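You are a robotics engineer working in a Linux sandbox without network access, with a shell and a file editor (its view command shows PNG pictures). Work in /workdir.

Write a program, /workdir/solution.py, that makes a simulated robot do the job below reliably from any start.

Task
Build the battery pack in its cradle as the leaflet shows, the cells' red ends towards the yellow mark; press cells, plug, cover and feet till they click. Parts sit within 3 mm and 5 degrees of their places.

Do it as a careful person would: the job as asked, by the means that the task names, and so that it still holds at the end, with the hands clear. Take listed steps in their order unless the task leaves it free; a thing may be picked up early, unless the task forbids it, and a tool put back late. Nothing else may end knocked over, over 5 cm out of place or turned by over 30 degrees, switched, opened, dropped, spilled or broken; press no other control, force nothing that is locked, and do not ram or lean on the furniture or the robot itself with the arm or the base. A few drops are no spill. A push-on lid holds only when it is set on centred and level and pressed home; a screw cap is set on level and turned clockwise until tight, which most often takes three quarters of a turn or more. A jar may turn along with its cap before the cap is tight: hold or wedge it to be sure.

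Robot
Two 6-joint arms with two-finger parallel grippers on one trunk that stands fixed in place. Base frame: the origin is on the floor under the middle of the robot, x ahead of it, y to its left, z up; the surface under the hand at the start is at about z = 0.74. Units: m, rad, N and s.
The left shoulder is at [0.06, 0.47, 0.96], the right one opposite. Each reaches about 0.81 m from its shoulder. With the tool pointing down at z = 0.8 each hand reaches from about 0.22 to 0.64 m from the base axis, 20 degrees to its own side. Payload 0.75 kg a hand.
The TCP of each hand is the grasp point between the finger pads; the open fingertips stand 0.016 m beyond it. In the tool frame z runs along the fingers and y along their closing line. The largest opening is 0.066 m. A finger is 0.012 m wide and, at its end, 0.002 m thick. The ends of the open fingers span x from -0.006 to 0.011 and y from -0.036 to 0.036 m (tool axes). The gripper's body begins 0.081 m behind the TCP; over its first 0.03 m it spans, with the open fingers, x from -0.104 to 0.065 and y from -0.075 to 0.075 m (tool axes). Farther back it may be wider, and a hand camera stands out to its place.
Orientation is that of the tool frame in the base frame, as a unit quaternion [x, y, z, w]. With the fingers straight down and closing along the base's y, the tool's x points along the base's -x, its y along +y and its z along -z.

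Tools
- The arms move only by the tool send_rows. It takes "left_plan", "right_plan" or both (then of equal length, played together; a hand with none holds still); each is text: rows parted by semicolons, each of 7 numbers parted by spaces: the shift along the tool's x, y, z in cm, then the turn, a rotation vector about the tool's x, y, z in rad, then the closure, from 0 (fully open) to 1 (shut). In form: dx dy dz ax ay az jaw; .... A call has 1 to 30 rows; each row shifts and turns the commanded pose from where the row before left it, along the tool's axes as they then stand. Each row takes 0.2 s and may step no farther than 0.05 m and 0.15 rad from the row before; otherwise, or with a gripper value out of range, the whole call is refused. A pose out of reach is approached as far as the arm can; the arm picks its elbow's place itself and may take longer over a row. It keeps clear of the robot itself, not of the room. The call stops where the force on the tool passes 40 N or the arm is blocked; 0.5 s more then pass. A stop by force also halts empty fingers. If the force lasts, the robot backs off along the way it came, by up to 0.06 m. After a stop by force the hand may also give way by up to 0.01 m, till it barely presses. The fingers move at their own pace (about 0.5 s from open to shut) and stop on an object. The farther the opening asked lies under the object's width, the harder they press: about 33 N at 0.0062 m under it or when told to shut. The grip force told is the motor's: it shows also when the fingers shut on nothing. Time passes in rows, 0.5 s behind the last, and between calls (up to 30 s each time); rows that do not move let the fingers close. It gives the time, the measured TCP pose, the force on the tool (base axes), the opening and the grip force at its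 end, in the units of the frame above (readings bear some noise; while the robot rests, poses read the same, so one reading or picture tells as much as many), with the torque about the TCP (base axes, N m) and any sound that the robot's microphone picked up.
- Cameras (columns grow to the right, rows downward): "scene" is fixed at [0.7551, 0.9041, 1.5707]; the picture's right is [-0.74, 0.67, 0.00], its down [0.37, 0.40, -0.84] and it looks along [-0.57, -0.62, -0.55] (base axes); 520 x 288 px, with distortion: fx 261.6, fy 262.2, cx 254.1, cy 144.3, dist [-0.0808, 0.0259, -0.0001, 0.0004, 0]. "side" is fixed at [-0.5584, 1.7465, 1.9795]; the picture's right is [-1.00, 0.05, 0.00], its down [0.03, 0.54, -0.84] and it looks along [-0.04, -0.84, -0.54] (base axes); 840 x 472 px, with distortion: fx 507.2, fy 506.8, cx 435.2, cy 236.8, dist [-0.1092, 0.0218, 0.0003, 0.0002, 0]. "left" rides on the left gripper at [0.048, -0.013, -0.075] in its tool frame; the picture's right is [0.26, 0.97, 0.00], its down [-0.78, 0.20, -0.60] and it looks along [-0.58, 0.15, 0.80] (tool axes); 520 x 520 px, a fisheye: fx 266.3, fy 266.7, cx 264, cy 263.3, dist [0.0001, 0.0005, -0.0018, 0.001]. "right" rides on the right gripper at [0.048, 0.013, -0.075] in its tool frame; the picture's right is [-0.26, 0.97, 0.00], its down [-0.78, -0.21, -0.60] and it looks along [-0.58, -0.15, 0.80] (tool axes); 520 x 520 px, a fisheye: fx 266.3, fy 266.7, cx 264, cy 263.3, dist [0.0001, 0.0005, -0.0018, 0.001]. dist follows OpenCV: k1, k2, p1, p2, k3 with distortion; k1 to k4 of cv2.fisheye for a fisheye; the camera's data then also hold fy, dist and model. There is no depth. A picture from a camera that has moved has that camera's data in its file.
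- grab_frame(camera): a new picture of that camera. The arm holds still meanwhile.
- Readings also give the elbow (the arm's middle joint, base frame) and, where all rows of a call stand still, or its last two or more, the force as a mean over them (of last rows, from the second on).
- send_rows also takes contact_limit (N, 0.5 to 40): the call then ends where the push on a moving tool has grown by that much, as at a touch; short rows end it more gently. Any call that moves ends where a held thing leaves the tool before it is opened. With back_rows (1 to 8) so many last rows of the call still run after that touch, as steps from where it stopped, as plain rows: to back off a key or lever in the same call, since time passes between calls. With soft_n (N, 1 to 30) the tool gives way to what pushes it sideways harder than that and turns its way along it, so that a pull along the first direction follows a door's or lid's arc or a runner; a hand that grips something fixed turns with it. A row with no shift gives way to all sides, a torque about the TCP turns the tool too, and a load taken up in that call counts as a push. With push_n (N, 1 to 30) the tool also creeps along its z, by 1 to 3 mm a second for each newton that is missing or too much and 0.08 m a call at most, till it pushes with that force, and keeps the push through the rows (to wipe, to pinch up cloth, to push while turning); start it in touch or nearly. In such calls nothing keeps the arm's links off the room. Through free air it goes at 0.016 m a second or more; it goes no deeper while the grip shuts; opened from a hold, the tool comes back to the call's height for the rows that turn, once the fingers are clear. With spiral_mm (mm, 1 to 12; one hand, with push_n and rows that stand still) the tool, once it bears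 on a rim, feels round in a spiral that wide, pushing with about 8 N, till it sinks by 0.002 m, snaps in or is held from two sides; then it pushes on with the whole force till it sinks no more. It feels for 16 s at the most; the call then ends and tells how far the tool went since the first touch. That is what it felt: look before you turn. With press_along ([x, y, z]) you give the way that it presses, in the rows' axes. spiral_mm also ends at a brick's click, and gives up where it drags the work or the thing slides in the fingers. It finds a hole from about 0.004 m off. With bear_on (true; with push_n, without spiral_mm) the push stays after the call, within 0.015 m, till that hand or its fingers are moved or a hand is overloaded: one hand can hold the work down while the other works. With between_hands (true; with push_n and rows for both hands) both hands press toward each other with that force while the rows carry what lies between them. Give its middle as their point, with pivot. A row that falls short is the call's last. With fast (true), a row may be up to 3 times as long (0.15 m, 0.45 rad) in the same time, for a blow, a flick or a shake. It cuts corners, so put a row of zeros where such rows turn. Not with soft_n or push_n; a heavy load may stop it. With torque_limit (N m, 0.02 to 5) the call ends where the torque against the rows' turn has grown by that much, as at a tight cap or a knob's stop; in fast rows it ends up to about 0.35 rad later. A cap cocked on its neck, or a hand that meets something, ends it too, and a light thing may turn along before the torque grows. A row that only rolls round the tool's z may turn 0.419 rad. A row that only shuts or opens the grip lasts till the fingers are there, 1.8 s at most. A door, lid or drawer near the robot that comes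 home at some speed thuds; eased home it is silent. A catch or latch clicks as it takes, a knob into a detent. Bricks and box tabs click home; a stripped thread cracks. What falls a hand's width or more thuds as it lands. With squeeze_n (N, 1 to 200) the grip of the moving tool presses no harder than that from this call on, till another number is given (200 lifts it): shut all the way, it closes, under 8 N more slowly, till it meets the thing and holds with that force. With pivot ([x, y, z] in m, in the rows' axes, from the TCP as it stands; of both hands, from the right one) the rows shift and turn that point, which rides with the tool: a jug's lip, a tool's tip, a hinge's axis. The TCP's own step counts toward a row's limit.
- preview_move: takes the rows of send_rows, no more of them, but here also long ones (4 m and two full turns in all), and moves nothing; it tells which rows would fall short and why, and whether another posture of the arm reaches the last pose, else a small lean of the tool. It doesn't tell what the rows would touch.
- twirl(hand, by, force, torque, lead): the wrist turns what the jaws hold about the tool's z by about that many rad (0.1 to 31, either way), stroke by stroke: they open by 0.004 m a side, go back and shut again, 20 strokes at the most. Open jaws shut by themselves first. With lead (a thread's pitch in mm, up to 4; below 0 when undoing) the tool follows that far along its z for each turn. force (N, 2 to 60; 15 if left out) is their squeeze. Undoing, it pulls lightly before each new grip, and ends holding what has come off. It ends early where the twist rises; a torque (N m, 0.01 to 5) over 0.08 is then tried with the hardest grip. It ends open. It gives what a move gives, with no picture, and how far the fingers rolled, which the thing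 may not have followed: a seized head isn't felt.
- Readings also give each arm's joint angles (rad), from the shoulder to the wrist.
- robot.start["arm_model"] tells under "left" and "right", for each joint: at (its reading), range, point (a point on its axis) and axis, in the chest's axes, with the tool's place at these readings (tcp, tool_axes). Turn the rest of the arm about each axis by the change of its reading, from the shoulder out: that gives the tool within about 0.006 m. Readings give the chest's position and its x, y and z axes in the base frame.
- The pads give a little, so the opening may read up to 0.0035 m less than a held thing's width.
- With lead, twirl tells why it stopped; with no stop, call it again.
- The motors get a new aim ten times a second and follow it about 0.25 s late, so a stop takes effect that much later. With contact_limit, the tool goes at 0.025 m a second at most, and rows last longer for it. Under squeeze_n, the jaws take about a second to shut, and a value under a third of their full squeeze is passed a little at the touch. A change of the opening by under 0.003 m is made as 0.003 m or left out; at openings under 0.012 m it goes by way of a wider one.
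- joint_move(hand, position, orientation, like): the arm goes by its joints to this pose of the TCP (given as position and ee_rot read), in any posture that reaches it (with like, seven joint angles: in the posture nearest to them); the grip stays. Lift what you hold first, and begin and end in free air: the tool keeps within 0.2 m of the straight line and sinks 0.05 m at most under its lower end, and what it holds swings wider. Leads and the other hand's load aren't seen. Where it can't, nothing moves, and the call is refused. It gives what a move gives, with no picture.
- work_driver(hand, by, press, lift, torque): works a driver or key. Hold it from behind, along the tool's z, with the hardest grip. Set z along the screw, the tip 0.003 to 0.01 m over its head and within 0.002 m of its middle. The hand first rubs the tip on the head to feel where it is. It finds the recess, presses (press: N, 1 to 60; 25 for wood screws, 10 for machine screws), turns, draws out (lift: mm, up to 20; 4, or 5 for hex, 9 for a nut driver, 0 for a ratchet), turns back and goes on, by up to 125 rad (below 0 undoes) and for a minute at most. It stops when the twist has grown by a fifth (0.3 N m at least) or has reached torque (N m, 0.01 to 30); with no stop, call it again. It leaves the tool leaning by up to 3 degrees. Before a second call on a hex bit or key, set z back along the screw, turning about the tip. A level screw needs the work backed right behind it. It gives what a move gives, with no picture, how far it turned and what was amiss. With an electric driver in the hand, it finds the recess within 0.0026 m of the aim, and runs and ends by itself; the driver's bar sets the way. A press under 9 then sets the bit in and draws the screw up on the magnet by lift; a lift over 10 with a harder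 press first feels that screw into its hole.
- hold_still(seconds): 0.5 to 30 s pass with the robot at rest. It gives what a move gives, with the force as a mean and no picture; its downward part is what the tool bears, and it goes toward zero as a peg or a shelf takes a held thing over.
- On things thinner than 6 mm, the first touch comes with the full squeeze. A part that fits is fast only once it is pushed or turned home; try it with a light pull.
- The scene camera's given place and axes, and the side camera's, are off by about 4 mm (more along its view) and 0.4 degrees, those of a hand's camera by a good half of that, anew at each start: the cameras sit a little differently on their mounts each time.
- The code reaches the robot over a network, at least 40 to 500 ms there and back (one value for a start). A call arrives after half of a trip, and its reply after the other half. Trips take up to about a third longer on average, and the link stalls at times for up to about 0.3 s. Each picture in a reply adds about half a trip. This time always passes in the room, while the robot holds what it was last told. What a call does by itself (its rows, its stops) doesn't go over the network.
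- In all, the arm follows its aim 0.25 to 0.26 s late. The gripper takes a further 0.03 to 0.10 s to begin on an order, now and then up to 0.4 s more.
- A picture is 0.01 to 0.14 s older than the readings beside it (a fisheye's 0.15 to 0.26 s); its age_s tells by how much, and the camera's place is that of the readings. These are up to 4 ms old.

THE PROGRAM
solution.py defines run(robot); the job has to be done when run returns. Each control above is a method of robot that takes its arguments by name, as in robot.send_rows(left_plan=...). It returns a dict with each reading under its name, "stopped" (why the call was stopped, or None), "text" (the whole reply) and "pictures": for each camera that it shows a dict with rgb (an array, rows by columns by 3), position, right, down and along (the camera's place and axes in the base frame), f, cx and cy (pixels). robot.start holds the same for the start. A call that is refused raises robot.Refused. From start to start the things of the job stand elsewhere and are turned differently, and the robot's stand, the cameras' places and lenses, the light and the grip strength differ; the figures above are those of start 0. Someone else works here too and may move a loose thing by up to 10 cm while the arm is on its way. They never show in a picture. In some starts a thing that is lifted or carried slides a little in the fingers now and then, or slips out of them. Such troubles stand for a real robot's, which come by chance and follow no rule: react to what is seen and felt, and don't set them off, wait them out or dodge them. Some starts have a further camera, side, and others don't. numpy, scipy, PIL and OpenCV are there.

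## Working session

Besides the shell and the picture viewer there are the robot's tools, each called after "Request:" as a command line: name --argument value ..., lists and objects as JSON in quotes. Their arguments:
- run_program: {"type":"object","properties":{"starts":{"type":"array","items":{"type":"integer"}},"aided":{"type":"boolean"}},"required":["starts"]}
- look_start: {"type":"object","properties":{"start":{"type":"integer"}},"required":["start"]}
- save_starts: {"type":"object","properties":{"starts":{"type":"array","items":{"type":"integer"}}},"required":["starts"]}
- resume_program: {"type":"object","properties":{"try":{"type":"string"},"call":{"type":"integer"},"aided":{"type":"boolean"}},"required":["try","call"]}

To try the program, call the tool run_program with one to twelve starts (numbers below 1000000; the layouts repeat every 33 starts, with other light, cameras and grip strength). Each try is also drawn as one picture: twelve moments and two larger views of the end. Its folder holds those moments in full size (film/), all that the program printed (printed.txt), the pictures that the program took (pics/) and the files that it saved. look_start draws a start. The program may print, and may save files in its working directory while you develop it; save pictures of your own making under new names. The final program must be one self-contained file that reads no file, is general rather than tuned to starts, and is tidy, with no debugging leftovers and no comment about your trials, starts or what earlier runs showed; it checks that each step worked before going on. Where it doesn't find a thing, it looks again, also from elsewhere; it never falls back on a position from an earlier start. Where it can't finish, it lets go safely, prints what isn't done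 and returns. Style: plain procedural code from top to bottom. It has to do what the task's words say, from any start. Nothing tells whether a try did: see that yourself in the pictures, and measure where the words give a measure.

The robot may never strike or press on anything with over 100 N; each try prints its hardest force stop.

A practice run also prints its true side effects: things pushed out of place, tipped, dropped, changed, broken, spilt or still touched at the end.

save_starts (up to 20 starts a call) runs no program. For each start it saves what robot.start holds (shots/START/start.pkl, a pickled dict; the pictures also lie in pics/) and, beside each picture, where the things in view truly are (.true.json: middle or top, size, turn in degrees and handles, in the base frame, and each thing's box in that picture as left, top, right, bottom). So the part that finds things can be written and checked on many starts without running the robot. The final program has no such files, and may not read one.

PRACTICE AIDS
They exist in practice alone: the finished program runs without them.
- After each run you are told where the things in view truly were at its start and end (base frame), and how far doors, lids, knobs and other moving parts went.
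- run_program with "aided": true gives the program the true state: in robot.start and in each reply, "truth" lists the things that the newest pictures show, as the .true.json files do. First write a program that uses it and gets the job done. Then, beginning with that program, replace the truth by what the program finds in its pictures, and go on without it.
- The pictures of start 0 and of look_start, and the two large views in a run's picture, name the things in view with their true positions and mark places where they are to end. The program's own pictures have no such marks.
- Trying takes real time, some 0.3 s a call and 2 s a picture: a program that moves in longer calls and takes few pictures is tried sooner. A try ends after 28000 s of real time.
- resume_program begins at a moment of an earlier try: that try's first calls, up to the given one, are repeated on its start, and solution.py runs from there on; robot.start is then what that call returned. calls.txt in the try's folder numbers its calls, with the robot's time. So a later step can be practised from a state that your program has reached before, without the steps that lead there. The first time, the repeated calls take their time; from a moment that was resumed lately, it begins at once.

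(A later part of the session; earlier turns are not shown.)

```bash
cd /workdir && cat src/b_see.py && cat tfootg.py && cat dev/trace.py && cat t173.py t183.py off.py
```

```text
# ---------------------------------------------------------------- pictures

MOUNT = {hand: pose(orthonormal([[0.2563 * s, -0.7757, -0.5766],
                                 [0.9666, 0.2057 * s, 0.1529 * s],
                                 [0, -0.5966, 0.8026]]),
                    (0.0475, -0.0125 * s, -0.0746)) for hand, s in SIDE.items()}
# Corners of a hull around one open finger, in the tool frame (mm).
FINGER_HULL = MM * np.array([[9, 32.5, 16.8], [0, 32.2, 15.4], [-22, 35, -60], [-22, 38, -80], [12.5, 64, -22],
                             [13, 95, -42], [16, 95, -62], [18, 38, -80]])


def pixels(lens, points):
    """Fisheye projection of points in the camera frame."""
    r = np.hypot(points[..., 0], points[..., 1]) + 1e-12
    angle = np.arctan2(r, points[..., 2])
    k, t = lens['dist'], angle * angle
    scale = angle * (1 + t * (k[0] + t * (k[1] + t * (k[2] + t * k[3])))) / r
    return np.stack([lens['cx'] + lens['f'] * scale * points[..., 0],
                     lens['cy'] + lens['fy'] * scale * points[..., 1]], -1)


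def sample(image, at):
    flat = at.reshape(-1, 2).astype(np.float32)
    count = len(flat)
    flat = np.vstack([flat, np.zeros((1024 - count % 1024, 2), np.float32)]).reshape(-1, 1024, 2)
    values = cv2.remap(image, flat, None, cv2.INTER_LINEAR)
    return values.reshape(flat.shape[0] * 1024, -1)[:count].reshape(at.shape[:-1] + image.shape[2:])


def mount(hand):
    """The camera's pose in the tool frame."""
    return MOUNT[hand] @ twist(S['mount'][hand])


def eye(picture):
    """The camera's true pose when it took the picture."""
    return true_pose(picture['hand'], picture['tool']) @ mount(picture['hand'])


def free_view(picture):
    """Mask of the pixels that show neither the gripper nor the black rim."""
    height, width = picture['rgb'].shape[:2]
    v, u = np.mgrid[:height, :width]
    u, v = (u - picture['cx']) / picture['f'], (v - picture['cy']) / picture['fy']
    rays = np.dstack([u, v, np.hypot(u, v) / np.tan(np.hypot(u, v) + 1e-9)]) @ mount(picture['hand'])[:3, :3].T
    free = ((np.hypot(u, v) < 1.1) & (unit(rays)[..., 2] > 0.02)).astype(np.uint8)
    mix = np.linspace(0, 1, 12)[:, None, None, None]
    for side in (1, -1):
        hull = (FINGER_HULL - [0, (WIDEST - picture['opening']) / 2, 0]) * [1, side, 1]
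        points = apply(inv(mount(picture['hand'])), (hull[:, None] * mix + hull[None] * (1 - mix)).reshape(-1, 3))
        flat = cv2.convexHull((points[:, :2] / np.maximum(points[:, 2:], 0.002)).astype(np.float32))[:, 0]
        rim = unit(np.c_[flat, np.ones(len(flat))])
        rim = (rim[:, None] * (1 - mix[:, 0, 0]) + np.roll(rim, -1, 0)[:, None] * mix[:, 0, 0]).reshape(-1, 3)
        cv2.fillPoly(free, [np.int32(np.round(pixels(picture, rim)))], 0)
    return cv2.erode(free, np.ones((5, 5), np.uint8), borderValue=0).astype(np.float32)


def prepare(hand, raw, width):
    picture = {key: raw[key] for key in ('rgb', 'f', 'fy', 'cx', 'cy', 'dist')}
    camera = pose(orthonormal(np.stack([raw['right'], raw['down'], raw['along']], 1)), raw['position'])
    picture.update(hand=hand, tool=camera @ inv(MOUNT[hand]), opening=width)
    picture['smooth'] = cv2.GaussianBlur(raw['rgb'].astype(np.float32), (0, 0), 0.7)
    picture['free'] = free_view(picture)
    return picture


def look(hand):
    return prepare(hand, call(S['robot'].grab_frame, camera=hand)['pictures'][hand], opening(hand))


def bench_grey(picture):
    """The colour that the bare bench has, or would have, at each pixel."""
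    camera = eye(picture)
    places = plane(np.clip(camera[:2, 3], (0.42, -0.45), (0.5, 0.15)), (0.2, 0.3), TABLE, 6 * MM)
    at = pixels(picture, apply(inv(camera), places.reshape(-1, 3)))
    at = at[sample(picture['free'], at) > 0.99]
    colour = np.log(sample(picture['smooth'], at) + 4)
    level = colour.mean(1)
    tint = colour - level[:, None]
    grey = (np.abs(tint).max(1) < 0.2) & (level > np.log(55))
    if grey.sum() < 50:
        return np.full(3, 140.0)
    terms = lambda u, v: np.stack([1 + 0 * u, u, v, u * u, u * v, v * v], -1)
    A = terms(*(at / 260 - 1).T)
    field, own_tint = np.r_[np.percentile(level[grey], 40), np.zeros(5)], np.median(tint[grey], 0)
    for tolerance in (0.2, 0.15, 0.12, 0.1):
        bare = (np.abs(level - A @ field) < tolerance) & (np.abs(tint - own_tint).max(1) < tolerance / 3)
        if bare.sum() > 20:
            field = np.linalg.solve(A[bare].T @ A[bare] + np.diag([0, 3, 3, 8, 8, 8]), A[bare].T @ level[bare])
            own_tint = np.median(tint[bare], 0)
    v, u = np.mgrid[:picture['rgb'].shape[0], :picture['rgb'].shape[1]] / 260 - 1
    return np.exp((terms(u, v) @ field)[..., None] + own_tint)


def layers(picture):
    """For each colour that matters, how surely each pixel has it; level is the log of its brightness."""
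    if 'layers' not in picture:
        r, g, b = np.moveaxis(np.log((picture['smooth'] + 4) / bench_grey(picture)), -1, 0).astype(np.float32)
        level = (r + g + b) / 3
        ramp = lambda value, low, high: np.clip((value - low) / (high - low), 0, 1)
        tint = np.maximum(np.abs(r - g), np.abs(b - g))
        picture['layers'] = {
            'green': ramp(np.minimum(g - r, g - b + 0.1), 0.15, 0.35) * ramp(g, -1.5, -1.1),
            'red': ramp(r - g, 0.45, 0.7) * ramp(r, -1.0, -0.7),
            'yellow': ramp(g - b, 0.35, 0.55) * ramp(r - g, -0.08, 0) * ramp(r - g, 0.55, 0.4) * ramp(r, -0.6, -0.4),
            'blue': ramp(np.minimum(b - r, b - g + 0.2), 0.25, 0.45) * ramp(b, -0.9, -0.6),
            'dark': ramp(level, -0.55, -0.8) * ramp(tint, 0.45, 0.3),
            'cream': ramp(r, 0.06, 0.2) * ramp(r - g, 0.3, 0.2),
            'gold': ramp(g - b, 0.06, 0.25) * ramp(r, -0.25, 0) * ramp(r - g, 0.4, 0.3) * ramp(r - g, -0.08, -0.02),
            'plain': ramp(tint, 0.13, 0.08) * ramp(level, 0.2, 0.13) * ramp(level, -0.55, -0.4),
            'floor': ramp(r - b, 0.25, 0.4) * ramp(r - g, 0.12, 0.2) * ramp(r - g, 0.8, 0.65),
            'strange': np.maximum.reduce([ramp(tint, 0.12, 0.2), ramp(level, 0.18, 0.25), ramp(level, -0.9, -1.2)]),
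            'level': np.clip(level, -0.5, 0.2)}
    return picture['layers']


def plane(middle, half, z, step):
    """A grid of points at height z, with columns along x."""
    x, y = np.meshgrid(*(np.arange(c - h, c + h + 1e-9, step) for c, h in zip(middle, half)))
    return np.dstack([x, y, z + 0 * x]).astype(np.float32)


def evidence(pictures, places, names, taken=()):
    """The named layers at the places, the nearest views counting most, and where anything was seen.

    What the things taken cover in a picture is left out."""
    total, sums = 1e-9, dict.fromkeys(names, 0)
    for picture in pictures:
        points = apply(inv(eye(picture)), places)
        at = pixels(picture, points).astype(np.float32)
        free = cv2.remap(picture['free'] * ~covered(picture, taken), at, None, cv2.INTER_LINEAR) > 0.99
        weight = free / (10 * np.linalg.norm(points, axis=-1)) ** 6
        total = total + weight
        for name in names:
            sums[name] = sums[name] + weight * cv2.remap(layers(picture)[name], at, None, cv2.INTER_LINEAR)
    return {name: (value / total).astype(np.float32) for name, value in sums.items()}, total > 1e-6


# ---------------------------------------------------------------- fitting outlines
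# An outline is an array with one row for each edge point: place, direction of the edge, a direction
# that points out of the thing, and the mix of red, green and blue that is higher inside than outside.

BRIGHT = np.ones(3) / 3
DARK = -BRIGHT
YELLOW = np.array([0.5, 0.5, -1])
GREEN = np.array([-0.6, 1, -0.4])
RED = np.array([1, -0.6, -0.4])
BLUE = np.array([-0.8, -0.2, 1])
EITHER = np.zeros(3)  # stands for brighter or darker


def edge(a, b, outward, colour, step=3.0, margin=1.0):
    """Edge points from a to b, both in mm."""
    a, b = np.array(a, float), np.array(b, float)
    length = np.linalg.norm(b - a)
    t = np.linspace(margin / length, 1 - margin / length, max(2, int(length / step)))[:, None]
    return np.hstack([(a + (b - a) * t) * MM, np.tile(np.r_[(b - a) / length, outward, colour], (len(t), 1))])


def rectangle(x0, x1, y0, y1, z, colour, step=3.0, margin=1.0):
    return np.vstack([edge((x0, y0, z), (x1, y0, z), (0, -1, 0), colour, step, margin),
                      edge((x0, y1, z), (x1, y1, z), (0, 1, 0), colour, step, margin),
                      edge((x0, y0, z), (x0, y1, z), (-1, 0, 0), colour, step, margin),
                      edge((x1, y0, z), (x1, y1, z), (1, 0, 0), colour, step, margin)])


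def box_outline(low, high, viewer, colour, step=3.0):
    """The silhouette of a box (mm) as seen from viewer (m)."""
    limits = np.array([low, high], float)
    facing = np.array([viewer / MM < limits[0], viewer / MM > limits[1]])
    edges = []
    for i, j in ((1, 2), (0, 2), (0, 1)):
        for si, sj in ((0, 0), (0, 1), (1, 0), (1, 1)):
            if facing[si, i] != facing[sj, j]:
                ends, outward = limits.copy(), np.zeros(3)
                ends[:, i], ends[:, j] = limits[si, i], limits[sj, j]
                outward[[i, j]] = 2 * si - 1, 2 * sj - 1
                edges.append(edge(ends[0], ends[1], outward, colour, step, 0.6))
    return np.vstack(edges) if edges else np.zeros((0, 12))


def hidden(points, viewer, boxes):
    """Which points lie behind one of the boxes, each given as (pose, low corner, high corner)."""
    behind = np.zeros(len(points), bool)
    for frame, low, high in boxes:
        origin = apply(inv(frame), viewer)
        rays = apply(inv(frame), points) - origin + 1e-12
        near, far = np.sort([(np.array(low) - origin) / rays, (np.array(high) - origin) / rays], 0)
        behind |= near.max(1) < np.minimum(far.min(1), 0.995)
    return behind


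def find_edges(picture, M, outline, radius):
    """For each outline point the best edge within radius pixels: place, normal, strength, in view."""
    P = outline[:, :3]
    at = pixels(picture, apply(M, P))
    along = unit(pixels(picture, apply(M, P + outline[:, 3:6] * 1e-4)) - at)
    normal = along[:, ::-1] * [1, -1]
    normal *= np.sign(((pixels(picture, apply(M, P + outline[:, 6:9] * 1e-4)) - at) * normal).sum(1))[:, None]
    steps = np.arange(-radius - 1, radius + 1.01, 0.5)
    comb = (at[:, None, None] + steps[:, None, None] * normal[:, None, None]
            + np.array([-1.3, 0, 1.3])[:, None] * along[:, None, None])
    either = ~outline[:, 9:].any(1, keepdims=True)
    profile = (sample(picture['smooth'], comb).mean(2) * (outline[:, 9:] + either * BRIGHT)[:, None]).sum(2)
    free = sample(picture['free'], comb[:, :, 1]) > 0.99
    slope = (profile[:, :-2] - profile[:, 2:]) * (free[:, :-2] & free[:, 2:])
    slope = np.where(either, np.abs(slope), slope)
    peaks = slope[:, 1:-1] * ((slope[:, 1:-1] >= slope[:, :-2]) & (slope[:, 1:-1] >= slope[:, 2:]))
    best = (peaks * (1 - 0.5 * (steps[2:-2] / radius) ** 2)).argmax(1)
    rows = np.arange(len(P))
    a, b, c = (slope[rows, best + i] for i in range(3))
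    offset = steps[best + 2] + 0.25 * np.clip((a - c) / (a - 2 * b + c - 1e-6), -1, 1)
    middle = len(steps) // 2
    return at + offset[:, None] * normal, normal, peaks[rows, best], free[:, middle - 2:middle + 3].all(1)


def fit(pictures, shape, start, spread, boxes=(), radii=(7, 5, 3, 2, 2), least=3.0):
    """Fits shape (viewer -> outline) near the pose start; spread is the prior's deviation in start's axes.

    Gives the pose, the information that the pictures hold on it, the number of edge points
    in view, the number of those that agree, and their share."""
    prior = np.diag(1 / np.square(spread))
    X, info, count, in_view = start, np.zeros((6, 6)), 0, 0
    for radius in radii:
        views = []
        for picture in pictures:
            camera = eye(picture)
            outline = shape(apply(inv(X), camera[:3, 3]))
            outline = outline[~hidden(apply(X, outline[:, :3]), camera[:3, 3], boxes)]
            if len(outline) > 5:
                views.append((picture, inv(camera), outline[:, :3],
                              *find_edges(picture, inv(camera) @ X, outline, radius)))
        for _ in range(3):
            info, pull, count, in_view = np.zeros((6, 6)), np.zeros(6), 0, 0
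            for picture, to_camera, P, found, normal, strength, free in views:
                M = to_camera @ X
                points = apply(M, P)
                at = pixels(picture, points)
                miss = ((at - found) * normal).sum(1)
                slope = np.stack([((pixels(picture, points + d * 1e-5) - at) * normal).sum(1)
                                  for d in M[:3, :3].T], 1) / 1e-5
                J = np.hstack([slope, np.cross(P, slope)])
                trust = free * np.clip(strength / least - 1, 0, 1)
                weight = trust / (1 + (miss / (0.3 * radius)) ** 2) ** 2 / (0.45 * radius) ** 2
                info, pull = info + J.T @ (J * weight[:, None]), pull + J.T @ (weight * miss)
                count, in_view = count + int(((trust > 0) & (np.abs(miss) < 1)).sum()), in_view + free.sum()
            X = X @ twist(-np.linalg.solve(info + prior, pull + prior @ untwist(inv(start) @ X)))
    return {'pose': X, 'info': info, 'in view': in_view, 'count': count, 'share': count / max(in_view, 1)}


def scan(picture, shape, start, reach, turn, boxes=()):
    """The pose on the plane of start, within reach and turn of it, where the outline meets most edges."""
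    camera = eye(picture)
    outline = shape(apply(inv(start), camera[:3, 3]))
    outline = outline[~hidden(apply(start, outline[:, :3]), camera[:3, 3], boxes)]
    outline = outline[::max(1, len(outline) // 70)]
    if len(outline) < 6:
        return start
    blurred = cv2.GaussianBlur(picture['smooth'], (0, 0), 1.5)
    slopes = [cv2.Sobel(blurred, -1, dx, 1 - dx) / 8 * picture['free'][..., None] for dx in (1, 0)]
    step = max(3.0 * np.linalg.norm(camera[:3, 3] - start[:3, 3]) / picture['f'], reach / 14)
    grid = np.arange(-int(reach / step), int(reach / step) + 1) * step
    shifts = np.stack(np.meshgrid(grid, grid, [0]), -1).reshape(-1, 3)
    turns = int(turn * np.abs(outline[:, :2]).max() / step / 1.5) + 1
    best = (-1, start)
    for angle in np.linspace(-turn, turn, 2 * turns + 1):
        X = start @ pose(rz(angle))
        M = inv(camera) @ X
        points = apply(M, outline[:, :3])
        at = pixels(picture, points)
        normal = unit(pixels(picture, apply(M, outline[:, :3] + outline[:, 3:6] * 1e-4)) - at)[:, ::-1] * [1, -1]
        outward = pixels(picture, apply(M, outline[:, :3] + outline[:, 6:9] * 1e-4)) - at
        normal *= np.sign((outward * normal).sum(1))[:, None]
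        moved = pixels(picture, (points + (shifts @ M[:3, :3].T)[:, None]).astype(np.float32))
        drop = -sum((sample(slopes[i], moved) * (outline[:, 9:] * normal[:, i:i + 1])).sum(2) for i in (0, 1))
        score = np.sqrt(np.clip(drop, 0, 12)).sum(1)
        if score.max() > best[0]:
            best = (score.max(), X @ shift(*shifts[score.argmax()]))
< truncated lines 281-340 >
...n p
_fit = fit
def fit(pictures, shape, start, spread, boxes=(), *a, **k):
    r = _fit(pictures, shape, start, spread, boxes, *a, **k)
    o = shape(apply(inv(r['pose']), eye(pictures[0])[:3, 3])).astype(np.float32) if len(pictures) == 1 else None
    FITS.append(dict(r, pics=[p.get('index') for p in pictures], outline=o, start=start, spread=spread, boxes=boxes))
    return r
def six(M): return untwist(M) * [1000, 1000, 1000, 1 / DEG, 1 / DEG, 1 / DEG]
def lean(M): return int(np.degrees(np.arccos(min(1, -M[2, 2]))))
_plan = plan_seating
def plan_seating(things, seats, park=False):
    p = _plan(things, seats, park)
    if np.isfinite(p['cost']):
        note('PLAN', things[0]['kind'], p['hand'], 'spot' if p['spot'] else f"seat{p['seat']}", f"cost {p['cost']:.1f} lean", lean(p['from'] @ p['grasp']), lean(p['to'] @ p['grasp']), 'from', p['from'][:3, 3] * 1000, 'to', p['to'][:3, 3] * 1000)
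    else: note('PLAN', things[0]['kind'], 'none')
    return p
_track = track
def track(picture, thing):
    before = thing['pose']; n = len(FITS)
    ok = _track(picture, thing)
    r = max(FITS[n:], key=lambda r: r['count'])
    note(' track', ok, six(inv(before) @ r['pose']), r['count'], f"{r['share']:.2f}")
    return ok
_grip = measure_grip
def measure_grip(picture, thing):
    before = thing['grip']; n = len(FITS)
    ok = _grip(picture, thing)
    note(' grip', ok, six(inv(before) @ thing['grip']), [(f['count'], round(float(f['share']), 2)) for f in FITS[n:]], f"w {picture['opening'] * 1000:.1f}")
    return ok
_station = measure_station
def measure_station(picture, kind, held=None):
    n = len(FITS); before = seat_frame(kind)
    r = _station(picture, kind, held)
    CUR['station'] = before if r is None else r
    if r is None: EVENTS.append('GONE')
    note(' station', None if r is None else six(inv(before) @ r), 'play', six(inv(before) @ seat_frame(kind))[[0, 1, 5]], [(f['count'], round(float(f['share']), 2)) for f in FITS[n:]])
    return r
_settle = settle
def settle(hand, goal, *a, **k):
    r = _settle(hand, goal, *a, **k)
    e = tool(hand) @ inv(goal)
    note(' settle', (tool(hand)[:3, 3] - goal[:3, 3]) * 1000, rotvec(e[:3, :3]) / DEG)
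    return r
_send = send
def send(paths, **options):
    r = _send(paths, **options)
    if r['stopped']: note('  FELT' if 'push_n' in options else '  STOP', r['stopped'][:170])
    if 'heard: pop' in r.get('text', ''): EVENTS.append('POP')
    for line in r.get('text', '').split('\n'):
        if not line.startswith(('t:', 'left', 'right', 'chest', 'stopped', 'stops so')) and 'stops so far' not in line: note('  SAID', line[:150])
    return r
_push = push
def push(hand, force, *a, **k):
    r = _push(hand, force, *a, **k)
    if CUR.get('seat') is not None:
        t = CUR['plan']['thing']; F = inv(CUR['station'])
        at = (tool(hand) @ t['grip'])[:3, 3] if opening(hand) > 0.005 or t['kind'] == 'board' else apply(tool(hand), TIP.mean(0))
        note('  push', -force[2], (apply(F, at) - CUR['seat'][:3, 3]) * 1000, r[hand + '_wrist_force'][2])
    return r
_take = take
def take(plan):
    CUR['plan'] = plan; CUR['seat'] = None
    r = _take(plan)
    note('TAKE', r, apply(inv(plan['thing']['grip']), TIP).round(4).ravel() * 1000 if r else '')
    return r
_lower = lower_into_seat
def lower_into_seat(hand, thing, seat):
    CUR['seat'] = seat; c = S['clicks']
    r = _lower(hand, thing, seat); note('LOWER', r, 'clicks', S['clicks'] - c); return r
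_feel = feel_round
def feel_round(hand):
    _feel(hand); t = CUR['plan']['thing']; EVENTS.append('spiral')
    note('  push', 'spiral', (apply(inv(CUR['station']), (tool(hand) @ t['grip'])[:3, 3]) - CUR['seat'][:3, 3]) * 1000, 0)
_offset = offset_from_seat
def offset_from_seat(*a):
    r = _offset(*a); note(' offset', None if r is None else six(r), FITS[-1]['count'], f"{FITS[-1]['share']:.2f}"); return r
_tips = press_with_fingertips
def press_with_fingertips(*a):
    r = _tips(*a); note('TIPS', r); return r
_put = put_in
def put_in(plan, seat):
    _put(plan, seat); r = plan['thing']['placed']; note('PUT', plan['thing']['kind'], r)
    CUR['bad'] = CUR.get('bad', 0) + (not r)
    if CUR['bad'] > LIMIT[0]: raise Exception('too many bad puts')
    return r
MOVES = []
_learn = learn_friction
def learn_friction(hand):
    goal, lead = S['goal'][hand]
    MOVES.append(dict(hand=hand, t=S['reading']['t'], goal=goal, lead=lead, aim=joints(hand, S['aim'][hand]), read=read_joints(hand), band=S['band'][hand].copy(), w=opening(hand), jaw=S['jaw'][hand]))
    _learn(hand)
_jaw = set_jaw
def set_jaw(hand, width, **k):
    r = _jaw(hand, width, **k)
    if width > 0: note(' jaw', f"{width * 1000:.1f} {opening(hand) * 1000:.1f}")
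    if width > 0.024 and opening(hand) < S['jaw'][hand] - 0.0015: EVENTS.append('stall')
    return r
_anchor = anchor
def anchor(hand):
    if LOG: note('ANCHOR', hand, tool(hand)[:3, 3] * 1000)
    _anchor(hand)
_inspect = inspect
def inspect(thing):
    r = _inspect(thing); note('INSPECT', r, [t['pose'][2, :3] for t in known(thing['kind'])]); return r
_survey = survey
def survey(pictures):
    _survey(pictures)
    note('SURVEY', ''.join(str(len(known(k))) for k in COUNT) + ('' if known('shell', True) or not any('seat' in t for t in S['things']) else 'out'))
    CUR['surveys'] = CUR.get('surveys', 0) + 1
    if CUR['surveys'] > LIMIT[1]: raise Exception('too many surveys')
_closely = search_closely
def search_closely(kind):
    _closely(kind); note('CLOSELY', kind, missing(kind)); EVENTS.append('close' + '+-'[missing(kind) > 0])
_top = find_on_top
def find_on_top(pictures, kind, *a):
    n = missing(kind); _top(pictures, kind, *a); note('ONTOP', kind, n, missing(kind), S['things'][-1]['pose'][:3, 3] * 1000); EVENTS.append('top' + '+-'[missing(kind) == n])
_home = press_home
def press_home(picture, thing, seat):
    CUR['plan'] = dict(CUR.get('plan', {}), thing=thing); CUR['seat'] = seat
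    r = _home(picture, thing, seat); note('HOME', r, thing['placed']); return r
_run = run
def run(robot):
    try: _run(robot)
    except Exception: traceback.print_exc(file=__import__('sys').stdout)
    finally:
        keep = {k: S[k] for k in S if k not in ('robot', 'reading')}
        pickle.dump(dict(pics=LOG, fits=FITS, S=keep, moves=MOVES), open('log.pkl', 'wb'))
        print(' '.join(EVENTS), 'clicks', S['clicks'], 'cpu', round(time.process_time()))
from off import *
d = load_run('runs/041_start173')
def meas(picture, grip):
    frame = true_pose(picture['hand'], picture['tool']); closing = np.abs(grip[1, :3]) > 0.7
    out = []
    for tilt in (0, -10, 10, -20, 20, -30, 30):
        g = shift(*TIP.mean(0)) @ pose(ry(tilt * DEG)) @ shift(*-TIP.mean(0)) @ grip
        spread = np.r_[np.where(closing, 0.0005, 0.005), np.where(closing, 8 * DEG, 1 * DEG)]
        r = fit([picture], SHAPES['shell'], frame @ g, spread, (), (16, 12, 9, 7, 5, 3, 2, 2))
        out.append((r['count'], round(r['share'], 2), tilt, untwist(inv(grip) @ inv(frame) @ r['pose']) / ([MM] * 3 + [DEG] * 3)))
    return sorted(out, key=lambda o: -o[0])
p = d['pics'][34]; S['things'] = p['things']
g0 = inv(true_pose(p['hand'], p['tool'])) @ [f for f in d['fits'] if f['pics'] == [34]][0]['pose']
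for i in (35, 36, 37, 38, 39):
    for o in meas(d['pics'][i], g0)[:3]: print(i, *o)
from off import *
d = load_run('runs/041_start183', False)
for t in S['things']: print(t['kind'], t['pose'][:3, 3] * 1000, yaw_of(t['pose']) / DEG)
shell, = known('shell'); seat = S['cradle'] @ SHELL_SEAT
maps = terrain(shell); picks = pick_costs('shell', shell['pose'], maps); puts = put_costs('shell', [seat], maps, 2.5)
for h in HANDS: print(h, 'pick', np.isfinite(picks[h][0]).sum(), picks[h][0].min(), 'put', np.isfinite(puts[h][0]).sum(), puts[h][0].min(), (picks[h][0] + puts[h][0]).min())
F = free_places('shell', maps[0]); print(len(F), F[:40] * [1000, 1000, 1 / DEG, 1000])
im = np.dstack([np.uint8(np.clip(maps[0] * 4000, 0, 255)), np.uint8(S['bare']) * 120, np.uint8(maps[0] > 0) * 100])
save('a', np.ascontiguousarray(im[250:1200, :650].transpose(1, 0, 2)[::-1, ::-1]))
from lib import *
import lib, pickle, glob
from tools_view import save, grid
np.set_printoptions(linewidth=200, suppress=True, precision=2)
def load_run(path, prepare=True):
    d = pickle.load(open(path + '/log.pkl', 'rb'))
    S.clear(); S.update(d['S'])
    files = [f for f in sorted(glob.glob(path + '/pics/*.png'), key=lambda f: int(f.split('/')[-1].split('_')[0])) if ('left' in f or 'right' in f) and '/000_' not in f]
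    for p, f in zip(d['pics'], files[-len(d['pics']):]):
        if 'rgb' not in p: p['rgb'] = cv2.imread(f)[..., ::-1].copy()
    for p in d['pics'] if prepare else ():
        p['smooth'] = cv2.GaussianBlur(p['rgb'].astype(np.float32), (0, 0), 0.7)
        p['free'] = free_view(p)
    return d
def gam(im, g=0.5):
    return (255 * (np.clip(im, 0, 255) / 255.0) ** g).astype(np.uint8)
def ortho(p, frame, hx, hy, step, g=1.0, ticks=10, gain=1.0):
    """hx, hy, step in mm; y is up"""
    x, y = np.meshgrid(np.arange(-hx, hx + 1e-9, step), np.arange(hy, -hy - 1e-9, -step))
    at = pixels(p, apply(inv(eye(p)) @ frame, np.dstack([x, y, 0 * x]) * MM)).astype(np.float32)
    im = gam(cv2.remap(p['rgb'], at, None, cv2.INTER_CUBIC) * gain, g)
    if ticks:
        for t in np.arange(-(hx // ticks) * ticks, hx + 1e-9, ticks):
            u = int(round((t + hx) / step)); cv2.line(im, (u, 0), (u, 14 if t == 0 else 6), (255, 0, 0), 1); cv2.line(im, (u, im.shape[0] - 7), (u, im.shape[0]), (255, 0, 0), 1)
        for t in np.arange(-(hy // ticks) * ticks, hy + 1e-9, ticks):
            v = int(round((hy - t) / step)); cv2.line(im, (0, v), (14 if t == 0 else 6, v), (255, 0, 0), 1); cv2.line(im, (im.shape[1] - 7, v), (im.shape[1], v), (255, 0, 0), 1)
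    return im
def overlay(p, X, outline, scale=2, g=1.0, crop=None, agree=None, im=None):
    im = cv2.resize(gam(p['rgb'], g), None, fx=scale, fy=scale, interpolation=cv2.INTER_CUBIC) if im is None else im
    at = (pixels(p, apply(inv(eye(p)) @ X, outline[:, :3])) + 0.5) * scale - 0.5
    for i, a in enumerate(at):
        c = (0, 255, 255) if agree is None or agree[i] else (255, 0, 255)
        cv2.circle(im, (int(a[0] * 16), int(a[1] * 16)), 12, c, -1, cv2.LINE_AA, 4)
    if crop:
        c = at.mean(0).astype(int); h = crop * scale // 2
        im = np.pad(im, ((h, h), (h, h), (0, 0)))[max(c[1], 0):max(c[1], 0) + 2 * h, max(c[0], 0):max(c[0], 0) + 2 * h]
    return im
def bundle(P, make, params, X, sig_p=2.0, tie=(0.5 * MM, 0.15 * DEG), rounds=(8, 6, 4, 3, 2, 2, 2), common=(0.02, 0.02, 0.002, 0.02, 0.02, 0.1), any_sign=False, least=3.0, boxes=lambda X: ()):
    """make(params dict, viewer) -> outline. Returns params, common pose, per-picture poses"""
    names = list(params); v = np.array([params[n] for n in names], float); v0 = v.copy(); X0 = X.copy()
    n = len(v); E = np.zeros((len(P), 6))
    sp = np.array([sig_p[k] for k in names]) if isinstance(sig_p, dict) else np.full(n, sig_p)
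    for radius in rounds:
        N = n + 6 + 6 * len(P)
        pr = np.r_[sp, common, np.tile([tie[0]] * 3 + [tie[1]] * 3, len(P))] ** -2.0
        H = np.diag(pr); g = pr * np.r_[v - v0, untwist(inv(X0) @ X), E.ravel()]; res = []
        for i, p in enumerate(P):
            Xi = X @ twist(E[i]); cam = eye(p); M = inv(cam) @ Xi; viewer = apply(inv(Xi), cam[:3, 3])
            o = make(dict(zip(names, v)), viewer)
            keep = ~hidden(apply(Xi, o[:, :3]), cam[:3, 3], boxes(Xi))
            found, normal, st, iv = find_edges(p, M, o, radius)
            f = lambda pts: ((pixels(p, pts) - found) * normal).sum(1)
            pts = apply(M, o[:, :3]); miss = f(pts)
            slope = np.stack([f(pts + d * 1e-5) - miss for d in M[:3, :3].T], 1) / 1e-5
            J = np.zeros((len(o), N)); Jp = np.hstack([slope, np.cross(o[:, :3], slope)])
            J[:, n:n + 6] = Jp; J[:, n + 6 + 6 * i:n + 12 + 6 * i] = Jp
            for k in range(n):
                for dlt in (1e-3, -1e-3):
                    w = v.copy(); w[k] += dlt; o2 = make(dict(zip(names, w)), viewer)
                    if o2.shape == o.shape: J[:, k] = (f(apply(M, o2[:, :3])) - miss) / dlt; break
            w = keep * iv * np.clip(st / least - 1, 0, 1) / (1 + (miss / (0.3 * radius)) ** 2) ** 2 / (0.45 * radius) ** 2
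            H += J.T @ (J * w[:, None]); g += J.T @ (w * miss); res += list(miss[(w > 0) & (np.abs(miss) < 2)])
        st = -np.linalg.solve(H, g); v = v + st[:n]; X = X @ twist(st[n:n + 6]); E += st[n + 6:].reshape(-1, 6)
    sd = np.sqrt(np.diag(np.linalg.inv(H)))[:n]
    print({k: f'{a:.2f}±{b:.2f}' for k, a, b in zip(names, v, sd)}, 'rms', round(float(np.std(res)), 2), len(res), 'pose', X[:3, 3] * 1000, rotvec(X[:3, :3]) / DEG)
    print('scatter', E.std(0) * np.r_[[1000] * 3, [1 / DEG] * 3])
    return dict(zip(names, v)), X, [X @ twist(e) for e in E]
def stack(P, Xs, frame, hx, hy, step, near=60, g=0.6, gain=1.5, ticks=5):
    acc = 0; ws = 1e-9
    x, y = np.meshgrid(np.arange(-hx, hx + 1e-9, step), np.arange(hy, -hy - 1e-9, -step))
    for p, X in zip(P, Xs):
        L = apply(frame, np.dstack([x, y, 0 * x]) * MM); v = apply(inv(X), eye(p)[:3, 3])
        at = pixels(p, apply(inv(eye(p)) @ X, L)).astype(np.float32)
        w = cv2.remap(p['free'], at, None, cv2.INTER_LINEAR) * np.exp(-(np.linalg.norm(L[..., :2] - v[:2], axis=-1) / MM / near) ** 4)
        acc = acc + cv2.remap(p['rgb'].astype(np.float32), at, None, cv2.INTER_CUBIC) * w[..., None]; ws = ws + w
    im = gam(acc / ws[..., None] * gain, g)
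    for t in np.arange(-(hx // ticks) * ticks, hx + 1e-9, ticks):
        u = int(round((t + hx) / step)); cv2.line(im, (u, 0), (u, 14 if t == 0 else 6), (255, 0, 0), 1); cv2.line(im, (u, im.shape[0] - 7), (u, im.shape[0]), (255, 0, 0), 1)
    for t in np.arange(-(hy // ticks) * ticks, hy + 1e-9, ticks):
        v = int(round((hy - t) / step)); cv2.line(im, (0, v), (14 if t == 0 else 6, v), (255, 0, 0), 1); cv2.line(im, (im.shape[1] - 7, v), (im.shape[1], v), (255, 0, 0), 1)
    return im
def plot(series, w=480, h=260, title='', dots=False, ylim=None):
    im = np.full((h, w, 3), 255, np.uint8)
    xs = np.concatenate([s[0] for s in series]); ys = np.concatenate([s[1] for s in series])
    x0, x1 = xs.min(), xs.max(); y0, y1 = ylim or (ys.min(), ys.max())
    f = lambda x, y: (int(30 + (x - x0) / (x1 - x0 + 1e-9) * (w - 40)), int(h - 15 - (y - y0) / (y1 - y0 + 1e-9) * (h - 35)))
    if y0 < 0 < y1: cv2.line(im, f(x0, 0), f(x1, 0), (200, 200, 200))
    if x0 < 0 < x1: cv2.line(im, f(0, y0), f(0, y1), (200, 200, 200))
    for (x, y), c in zip(series, [(0, 0, 0), (220, 0, 0), (0, 0, 230), (0, 160, 0), (200, 0, 200), (0, 170, 170)] * 3):
        pts = [f(a, b) for a, b in zip(x, y)]
        if dots:
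            for p in pts: cv2.circle(im, p, 2, c, -1)
        else: cv2.polylines(im, [np.int32(pts)], False, c, 1, cv2.LINE_AA)
    cv2.putText(im, f'{title} y {y0:.1f}..{y1:.1f} x {x0:.1f}..{x1:.1f}', (30, 12), 0, 0.42, (0, 0, 0))
    return im
```

```bash
cd /workdir && cat tfootg.py; sed -n 1,25p dev/trace.py; cat tsmoke.py; cat src/d_calib.py | sed -n 1,60p
```

```text
from off import *
import sys
C = pickle.load(open('held2_foot.pkl', 'rb'))
def by_ground(X, pack):
    def shape(viewer):
        edges = box_outline(*FOOT_BOX, viewer, DARK, 1.2)
        beyond = apply(X, viewer + 3 * (edges[:, :3] - viewer))
        edges[hidden(beyond, apply(X, viewer), pack), 9:] = BRIGHT
        return edges
    return shape
def meas(picture, grip, mode):
    frame = true_pose(picture['hand'], picture['tool']); X = frame @ grip
    closing = np.abs(grip[1, :3]) > 0.7
    pack = [bulk(t) for t in picture['things'] if t['kind'] == 'cover']
    usual = HELD_SHAPES['foot'] if mode == 'old' else [by_ground(X, pack)]
    extra = HELD_SHAPES['foot'] if mode == 'both' else []
    results = []
    for shapes, slide, turn, radii in ((usual + extra, 0.0008, 1 * DEG, (5, 3, 2, 2)), (usual, 0.005, 8 * DEG, (16, 12, 9, 7, 5, 3, 2, 2))):
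        spread = np.r_[np.where(closing, 0.0005, slide), np.where(closing, turn, 1 * DEG)]
        spread[np.abs(grip[2, :3]).argmax()], spread[3:] = 0.0002, 0.5 * DEG
        results.append(max([fit([picture], shape, X, spread, (), radii) for shape in shapes], key=lambda r: r['count']))
    r = clearly_better(*results)
    return (inv(frame) @ r['pose'], r) if r['share'] >= 0.45 and r['count'] >= 10 or mode != 'old' and r['share'] > 0.35 and r['count'] >= 10 else (grip, r)
stats = {m: [] for m in ('old', 'ground', 'both')}
for c in C:
    if c['res'] in ('spot', ''): continue
    S.update(c['S']); line = []
    for p in c['pics']:
        p['smooth'] = cv2.GaussianBlur(p['rgb'].astype(np.float32), (0, 0), 0.7); p['free'] = free_view(p)
    worst = 0
    for mode in stats:
        g = c['grip']; seq = []
        for p in c['pics'][:3]:
            g, r = meas(p, g, mode); e = (inv(c['grips'][:3][-1]) @ g)[:2, 3] * 1000
            seq.append('%.1f(%d)' % (e[np.abs(e).argmax()], r['count']))
        worst = max(worst, np.abs(e).max()); line.append(' '.join(seq))
        if c['res'] == 'T': stats[mode].append(np.abs(e).max())
    if worst > 0.8 or c['res'] != 'T': print(c['run'], c['res'], 'ends' if p['opening'] > 0.018 else 'side', ' | '.join(line))
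    for p in c['pics']: del p['smooth'], p['free']
for m, v in stats.items(): print(m, len(v), np.percentile(v, [50, 90, 100]))


import pickle, time, traceback
np.set_printoptions(linewidth=200, suppress=True, precision=1)
LOG, FITS, TRUTH, EVENTS, CUR = [], [], [], [], {}
LIMIT = [8, 16]
NOTES = open('notes.txt', 'w')
def note(*a):
    print(f"[{S['reading']['t']:.0f}|{len(LOG) - 1}]", *a, file=NOTES, flush=True)
    if a[0] in ('PUT', 'SURVEY', 'TIPS', '  STOP', 'ANCHOR'): EVENTS.append({'PUT': lambda: a[1][:2] + '+-'[not a[2]], 'SURVEY': lambda: 'S' + a[1], 'TIPS': lambda: 'tips' + '+-'[not a[1]], '  STOP': lambda: 'slip' if 'left the' in a[1] else 'STOP', 'ANCHOR': lambda: 'anchor'}[a[0]]())
_look = look
def look(hand):
    raw = call(S['robot'].grab_frame, camera=hand)
    if 'heard' in raw.get('text', ''): note('  SAID (look)', [l for l in raw['text'].split('\n') if 'heard' in l])
    p = prepare(hand, raw['pictures'][hand], opening(hand))
    p['index'] = len(LOG)
    LOG.append({k: v for k, v in p.items() if k not in ('smooth', 'free', 'rgb')})
    LOG[-1].update(t=S['reading']['t'], truth=raw.get('truth'), things=[dict(t) for t in S.get('things', [])])
    return p
_fit = fit
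def fit(pictures, shape, start, spread, boxes=(), *a, **k):
    r = _fit(pictures, shape, start, spread, boxes, *a, **k)
    o = shape(apply(inv(r['pose']), eye(pictures[0])[:3, 3])).astype(np.float32) if len(pictures) == 1 else None
    FITS.append(dict(r, pics=[p.get('index') for p in pictures], outline=o, start=start, spread=spread, boxes=boxes))
    return r
"""./py tsmoke.py run : begin + find_cradle + survey + first plans on recorded pictures"""
from tcal import *
import types
run=sys.argv[1]
d,P=load_first(run)
start=pickle.load(open('shots/0/start.pkl','rb'))
class R: pass
r=R(); r.start=start
lib.anchor=lambda h:None
lib.begin(r)
for p in P: p['free']=free_view(p)
rest=P[8:]
lib.swoop=lambda *a:None
lib.overview=lambda:P[:8]
def look(hand):
    own=[i for i,p in enumerate(rest) if p['hand']==hand]
    return rest.pop(own[-2] if len(own)>1 else own[0]) if own else [p for p in P if p['hand']==hand][-1]
lib.look=look
print(lib.get_ready(), {k:len(lib.known(k)) for k in lib.COUNT}, time.process_time())
p=lib.plan_seating(lib.known('shell'),[lib.seat_frame('shell')@lib.SHELL_SEAT]); print(p['cost'],p['hand'])
h=0
for t in S['things']: h+=t['pose'].sum()
print('hash',round(h,9),S['strangers'].sum(),S['bare'].sum())
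for k,seats in (('cell',lib.FAR_ROW),('plug',[lib.PLUG_SEAT]),('foot',lib.FOOT_SEATS),('board',[lib.BOARD_SEAT])):
    p=lib.plan_seating(lib.known(k),[lib.seat_frame('shell')@lib.SHELL_SEAT@s for s in seats]); print(k,round(p['cost'],7),p['hand'],p['spot'])
lib.move=lambda hand,*t,**k: print('move',len(t),round(sum(M.sum() for M in t),8)) or True
S['reading'].update(start)
lib.travel('right',lib.shift(z=0.02)@p['from']@p['grasp']); lib.travel('left',lib.rest_pose('left'))
lib.go_to_rest=lambda h:None; lib.settle=lambda *a,**k:False; lib.rise=lambda *a:None
print(lib.press_with_fingertips(lib.known('cover')[0],lib.known('cover')[0]['pose']))
lib.look=lambda h:None
print(len(lib.close_views(lib.known('plug')[0]['pose'][:3,3],2)), lib.fill_from_near('cell',lib.FAR_ROW[0]))
print('behind', [lib.behind_pack(f) for f in lib.known('foot')], lib.lost('foot'))
lib.take = lambda plan: print('park', plan['thing']['kind'], plan['hand'], round(plan['cost'], 1), (lib.inv(S['cradle']) @ plan['rest'])[:2, 3].round(3)) or True
lib.set_down = lambda plan: plan['thing'].update(pose=plan['rest'])
lib.clear_cradle()
lib.survey(P[:8]); print({k: (len(lib.known(k)), len(lib.lost(k))) for k in lib.COUNT})


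# ---------------------------------------------------------------- calibration

LANDMARKS = {'holder': TABLE, 'shell': TABLE, 'cover': TABLE, 'cradle': CRADLE_TOP}  # with the height of each


def fit_mount(picture):
    """Measures how the camera sits on the hand from the open fingers' silhouettes."""
    hand = picture['hand']
    mirror = np.array([1, -SIDE[hand], 1])
    outline = np.vstack([edge(a * mirror, b * mirror, out * mirror, DARK, 2, 0.5) for a, b, out in FINGER_EDGES])
    whole = dict(picture, free=np.ones_like(picture['free']))
    camera = eye(picture)
    result = fit([whole], lambda viewer: outline, camera @ inv(mount(hand)), [0.003] * 3 + [0.004] * 3,
                 radii=(14, 9, 5, 3, 2, 2))
    if result['share'] > 0.5:
        note = inv(camera) @ result['pose'], loosened(result['info'], 0.2 * MM, 0.1 * DEG)
        S['sightings'][hand, tuple(joints(hand, picture['tool'])), None] = note


def loosened(info, length, angle):
    """The information that is left if a random shift and turn of that size come on top."""
    return info @ np.linalg.inv(np.eye(6) + np.diag([length ** 2] * 3 + [angle ** 2] * 3) @ info)


def carried_over(X, origin):
    """Turns a twist about origin, in base axes, into one of the pose X in its own axes."""
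    R = X[:3, :3].T
    return np.block([[R, R @ np.cross(X[:3, 3] - origin, np.eye(3))], [np.zeros((3, 3)), R]])


def calibrate():
    """Joint offsets, camera mounts and the landmarks' poses that best explain all sightings."""
    marks = S['marks']
    spread = np.r_[[1 * DEG, *[0.7 * DEG] * 2, *[2.5 * DEG] * 3, *[2.2 * MM] * 3, *[0.25 * DEG] * 3] * 2,
                   [1, 1, 1 * MM, 1] * len(marks)]
    for _ in range(5):
        now = np.concatenate([S[key][hand] for hand in HANDS for key in ('offsets', 'mount')]
                             + [(0, 0, X[2, 3] - LANDMARKS[kind], 0) for kind, X in marks.items()])
        H, g = np.diag(spread ** -2.0), now / spread ** 2
        for (hand, q, kind), (seen, info) in S['sightings'].items():
            first = 12 * HANDS.index(hand)
            J = np.zeros((6, len(now)))
            frame, arm = forward(hand, q + S['offsets'][hand]) if kind else (np.eye(4), None)
            X = marks.get(kind, np.eye(4))
            camera = frame @ mount(hand)
            J[:, first + 6:first + 12] = -carried_over(X, camera[:3, 3]) @ np.kron(np.eye(2), camera[:3, :3])
            if kind:
                J[:, first:first + 6] = -carried_over(X, frame[:3, 3]) @ arm
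                J[:, 24 + 4 * list(marks).index(kind):][:, :4] = np.eye(6)[:, [0, 1, 2, 5]]
            miss = untwist(inv(camera @ seen) @ X)
            weight = info / (1 + miss @ info @ miss / 25)
            H, g = H + J.T @ weight @ J, g + J.T @ weight @ miss
        step = -np.linalg.solve(H, g)
        for first, hand in zip((0, 12), HANDS):
            S['offsets'][hand] = S['offsets'][hand] + step[first:first + 6]
            S['mount'][hand] = S['mount'][hand] + step[first + 6:first + 12]
        for kind, change in zip(marks, step[24:].reshape(-1, 4)):
            marks[kind] = marks[kind] @ lying(*change)
```

```bash
cd /workdir && cut -c1-190 runs/041_start173/notes.txt | grep -v "push\|SAID" | sed -n 1,110p
```

```text
[75|11] SURVEY 1116112
[75|11] PLAN cell left spot cost 1.6 lean 1 0 from [518.1 130.1 754.5] to [315. 255. 749.]
[100|12]  track True [ 0.1  0.3 -0.5 -0.   0.5 -0.1] 85 1.00
[102|12]  settle [0.1 0.3 0.8] [ 0.2  0.2 -0.1]
[102|13]  track True [ 0.2  0.3 -0.1 -0.   0.1 -0. ] 82 0.96
[103|13]  settle [ 0.7 -0.9  1.5] [-0.2 -0.1 -0. ]
[105|13]  settle [0.3 0.1 0.3] [ 0.   0.1 -0.1]
[108|14]  grip True [-0.3 -0.1  0.9  0.  -0.1  0.2] [(49, 0.94), (49, 0.94)] w 17.0
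[108|14] TAKE True [ 4.5  0.1 -4.3 -4.2  0.2 -2.9]
[112|15]  grip True [ 0.1 -0.   0.1 -0.  -0.3 -0. ] [(49, 0.94), (49, 0.94)] w 17.0
[118|15]  jaw 40.0 40.0
[121|16]  track True [-1.5 -0.  -0.2 -0.  -0.3  0.2] 82 0.96
[121|16] PLAN cell left spot cost 1.8 lean 9 0 from [445.5 101.  752.9] to [405. 225. 749.]
[132|17]  track True [ 0.1 -0.4  0.4  0.   0.4  0.1] 74 0.87
[134|17]  settle [ 0.9 -0.8  0.7] [-0.2  0.  -0.2]
[134|18]  track True [0.5 0.1 0.5 0.  0.2 0. ] 74 0.87
[135|18]  settle [0.  0.4 0.8] [-0.1 -0.  -0. ]
[137|18]  settle [-1.8  1.7 -1.2] [0.5 0.5 0.1]
[140|19]  grip True [-2.1  0.1 -0.2 -0.   1.6  0.1] [(31, 0.57), (50, 0.89)] w 17.0
[140|19] TAKE True [-1.6 -0.1 -4.1  7.  -0.1 -2.4]
[145|20]  grip True [ 0.   0.  -2.2 -0.  -3.1 -0. ] [(40, 0.73), (55, 0.98)] w 17.0
[152|20]  jaw 40.0 40.0
[154|21]  track True [ 0.9 -1.1 -0.3  0.   0.6 -0.3] 84 0.99
[154|21] PLAN cell right spot cost 2.8 lean 13 6 from [511.4 -33.4 753.3] to [ 450. -225.  749.]
[169|22]  track True [ 0.2 -0.9 -0.5  0.   0.2  0.1] 82 1.00
[170|22]  settle [ 0.1 -0.  -0.7] [-0.1  0.2  0.1]
[170|23]  track True [-0.7  0.5  1.3 -0.   0.9 -0. ] 83 0.98
[173|23]  settle [ 0.3 -0.8 -1.1] [0.1 0.3 0.2]
[175|23]  settle [-0.6  0.1 -0.2] [-0.1 -0.1 -0.1]
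[178|24]  grip True [ 1.5 -0.1  1.4  0.  -0.4  0.4] [(27, 0.51), (50, 0.94)] w 17.0
[178|24] TAKE True [-5.9  0.1 -4.9  2.9  0.1 -4.5]
[188|25]  grip True [ 0.1 -0.1  0.   0.   0.7 -0.3] [(49, 0.94), (50, 0.98)] w 17.0
[194|25]  jaw 40.0 40.0
[197|26]  track True [-1.3 -3.5 -0.4 -0.   0.8 -0.1] 84 0.99
[197|26] PLAN cell left spot cost 2.9 lean 24 13 from [560.1  48.2 748.6] to [570. 105. 749.]
[217|27]  track True [-0.  -0.9  0.1 -0.   0.7  0.2] 74 0.87
[219|27]  settle [-0.   0.8 -0.5] [ 0.   0.4 -0.2]
[219|28]  track True [ 0.2 -0.2  0.3 -0.   0.   0.1] 78 0.92
[220|28]  settle [-0.4  0.1  0.7] [-0.1 -0.2  0.2]
[222|28]  settle [ 0.1  0.2 -0. ] [0.4 0.2 0.2]
[224|28]  jaw 23.0 23.6
[228|29]  grip True [-0.5  0.2 -0.2 -0.   0.4  0.8] [(44, 0.86), (46, 0.88)] w 17.0
[228|29] TAKE True [-9.1 -0.  -4.5 -0.6 -0.2 -2.2]
[232|30]  grip True [-0.  -0.  -0.   0.   0.1 -0.1] [(44, 0.86), (46, 0.88)] w 17.0
[238|30]  jaw 40.0 40.0
[241|31]  track True [ 2.1 -0.4  0.3  0.   1.6 -0.5] 78 0.92
[241|31] PLAN shell left seat0 cost 0.1 lean 5 6 from [476.6 282.3 740.5] to [494.   57.8 744.8]
[246|32]  track True [-0.3 -0.6 -0.5 -0.7 -0.4  0.1] 238 1.00
[248|32]  settle [-0.6  1.1 -0.3] [-0.   0.5  0.1]
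[248|33]  track True [ 0.   0.2  0.3 -0.2  0.1 -0. ] 212 1.00
[249|33]  settle [ 1.2 -0.1  1.6] [-0.1  0.  -0.2]
[251|33]  settle [ 0.  -1.3  0.5] [ 0.1  0.1 -0.2]
[254|34]  grip True [-0.6 -0.1 -0.4 -0.   0.2  0. ] [(184, 1.0), (184, 1.0)] w 57.3
[254|34] TAKE True [ 4.6  0.1  2.1 -4.2  0.1  2.5]
[259|35]  grip True [ -4.7  -0.1  -3.4  -0.6 -11.9  -0.8] [(22, 0.12), (111, 0.62)] w 57.0
[259|35]  station [-0.3 -0.4  0.2  0.   0.1 -0.1] play [0. 0. 0.] [(67, 0.89)]
[265|35]  settle [-3.   6.9  8. ] [-0.7 -1.1 -0.9]
[265|36]  grip False [0. 0. 0. 0. 0. 0.] [(29, 0.16), (74, 0.35)] w 57.0
[265|36]  station [-0.  -0.6 -0.2 -0.   0.  -0. ] play [0. 0. 0.] [(37, 1.0)]
[271|36]  settle [-4.5  8.1  7.3] [-0.3 -0.6 -1.2]
[279|36]   FELT stopped in row 2 (left hand): the force on the tool passed its limit at 40 N (the readings are from after the stop); the commanded pose is now the measured one
[279|36] ANCHOR left [486.2  62.2 780.6]
[282|36]   STOP stopped in row 3 (left hand): the force on the tool passed its limit at 40 N (the readings are from after the stop); the commanded pose is now the measured one
[285|36] LOWER False clicks 0
[285|37]  grip False [0. 0. 0. 0. 0. 0.] [(61, 0.33), (87, 0.4)] w 57.3
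[285|37]  station [-0.  -0.4 -0.1 -0.   0.  -0.1] play [0. 0. 0.] [(35, 0.95)]
[291|37]  settle [-5.3  8.1  5.6] [-0.4 -0.6 -1.5]
[291|38]  grip False [0. 0. 0. 0. 0. 0.] [(50, 0.27), (83, 0.39)] w 57.3
[291|38]  station [-0.  -0.7 -0.2 -0.   0.  -0.1] play [0. 0. 0.] [(32, 0.86)]
[297|38]  settle [-6.8  6.   4.3] [-0.6 -0.5 -0.3]
[319|38] ANCHOR left [489.1  61.2 778.4]
[325|38]   STOP stopped in row 3 (left hand): the force on the tool passed its limit at 40 N (the readings are from after the stop); the commanded pose is now the measured one
[325|38] LOWER False clicks 0
[325|39]  grip False [0. 0. 0. 0. 0. 0.] [(55, 0.3), (93, 0.44)] w 57.3
[325|39]  station [-0.  -0.2 -0.1 -0.   0.  -0. ] play [0. 0. 0.] [(31, 0.84)]
[331|39]  settle [-18.8   3.    0.3] [-0.1  1.3  0.4]
[331|40]  grip False [0. 0. 0. 0. 0. 0.] [(38, 0.21), (82, 0.44)] w 57.7
[331|40]  station [-0.4 -0.7  0.3  0.   0.2 -0.1] play [0. 0. 0.] [(27, 0.93)]
[338|40]  settle [-7.6  7.8  2.7] [-0.5 -0.5 -0.1]
[360|40] ANCHOR left [486.7  61.4 778.4]
[366|40] LOWER False clicks 0
[366|41]  grip False [0. 0. 0. 0. 0. 0.] [(33, 0.18), (83, 0.39)] w 57.7
[366|41]  station [-0.  -0.6 -0.2 -0.   0.  -0. ] play [0. 0. 0.] [(34, 0.92)]
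[372|41]  settle [-6.4  7.9 -0.3] [-0.2 -0.3 -1.2]
[372|42]  grip False [0. 0. 0. 0. 0. 0.] [(51, 0.28), (82, 0.38)] w 57.7
[372|42]  station [-0.  -0.8 -0.3 -0.   0.  -0. ] play [0. 0. 0.] [(33, 0.92)]
[378|42]  settle [-6.3  8.   2.2] [-0.4 -0.4 -1.2]
[391|42]   FELT stopped in row 2 (left hand): the force on the tool passed its limit at 40 N (the readings are from after the stop); the commanded pose is now the measured one
[391|42] ANCHOR left [485.9  63.  778.6]
[397|42] LOWER False clicks 0
[400|42]   STOP stopped in row 10 (left hand): the held thing left the tool; the commanded pose is now the measured one
[403|42]  jaw 80.0 66.0
[422|50] ONTOP cell 2 2 [ 451.9 -222.5  747.7]
[422|50] SURVEY 1114112
[441|50] PUT shell False
[441|50] PLAN shell left seat0 cost 1.3 lean 14 11 from [418.7  71.  758. ] to [494.   57.8 744.8]
[449|51]  track True [-1.4 -0.4  1.2  0.2 -0.2 -0.2] 180 0.81
[451|51]  settle [ 2.5 -1.1  1.3] [ 0.4 -0.4 -0. ]
[451|52]  track True [-0.1  0.1 -0.   0.1  0.   0. ] 152 0.77
[454|52]  settle [-0.2  0.2 -2.6] [ 0.1 -0.   0.2]
[458|52]  settle [-0.4  0.8  0. ] [ 0.2  0.2 -0. ]
[461|53]  grip True [ 0.6  0.  -2.1  0.1  0.   0.3] [(138, 0.78), (139, 0.79)] w 57.0
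[461|53] TAKE True [ 9.5 -0.1  3.6 17.7 -0.1  6.7]
[464|54]  grip True [ 0.1  0.  -0.1  0.2  0.1  0. ] [(145, 0.82), (145, 0.82)] w 57.0
[464|54]  station [ 0.  -0.3  0.1 -0.   0.   0. ] play [0. 0. 0.] [(42, 1.0)]
[468|54]  settle [1.5 0.9 1.9] [-0.1 -0.2  0.1]
[468|55]  grip True [ 0.4 -0.  -0.7 -0.3 -3.6 -0. ] [(91, 0.52), (155, 0.87)] w 57.0
[468|55]  station [ 0.  -0.5  0.4 -0.   0.1  0.1] play [0. 0. 0.] [(53, 0.93)]
[474|55]  settle [-0.4 -2.7  2.7] [-0.  -0.3 -0.5]
[495|55] ANCHOR left [496.2  36.5 779.8]
```

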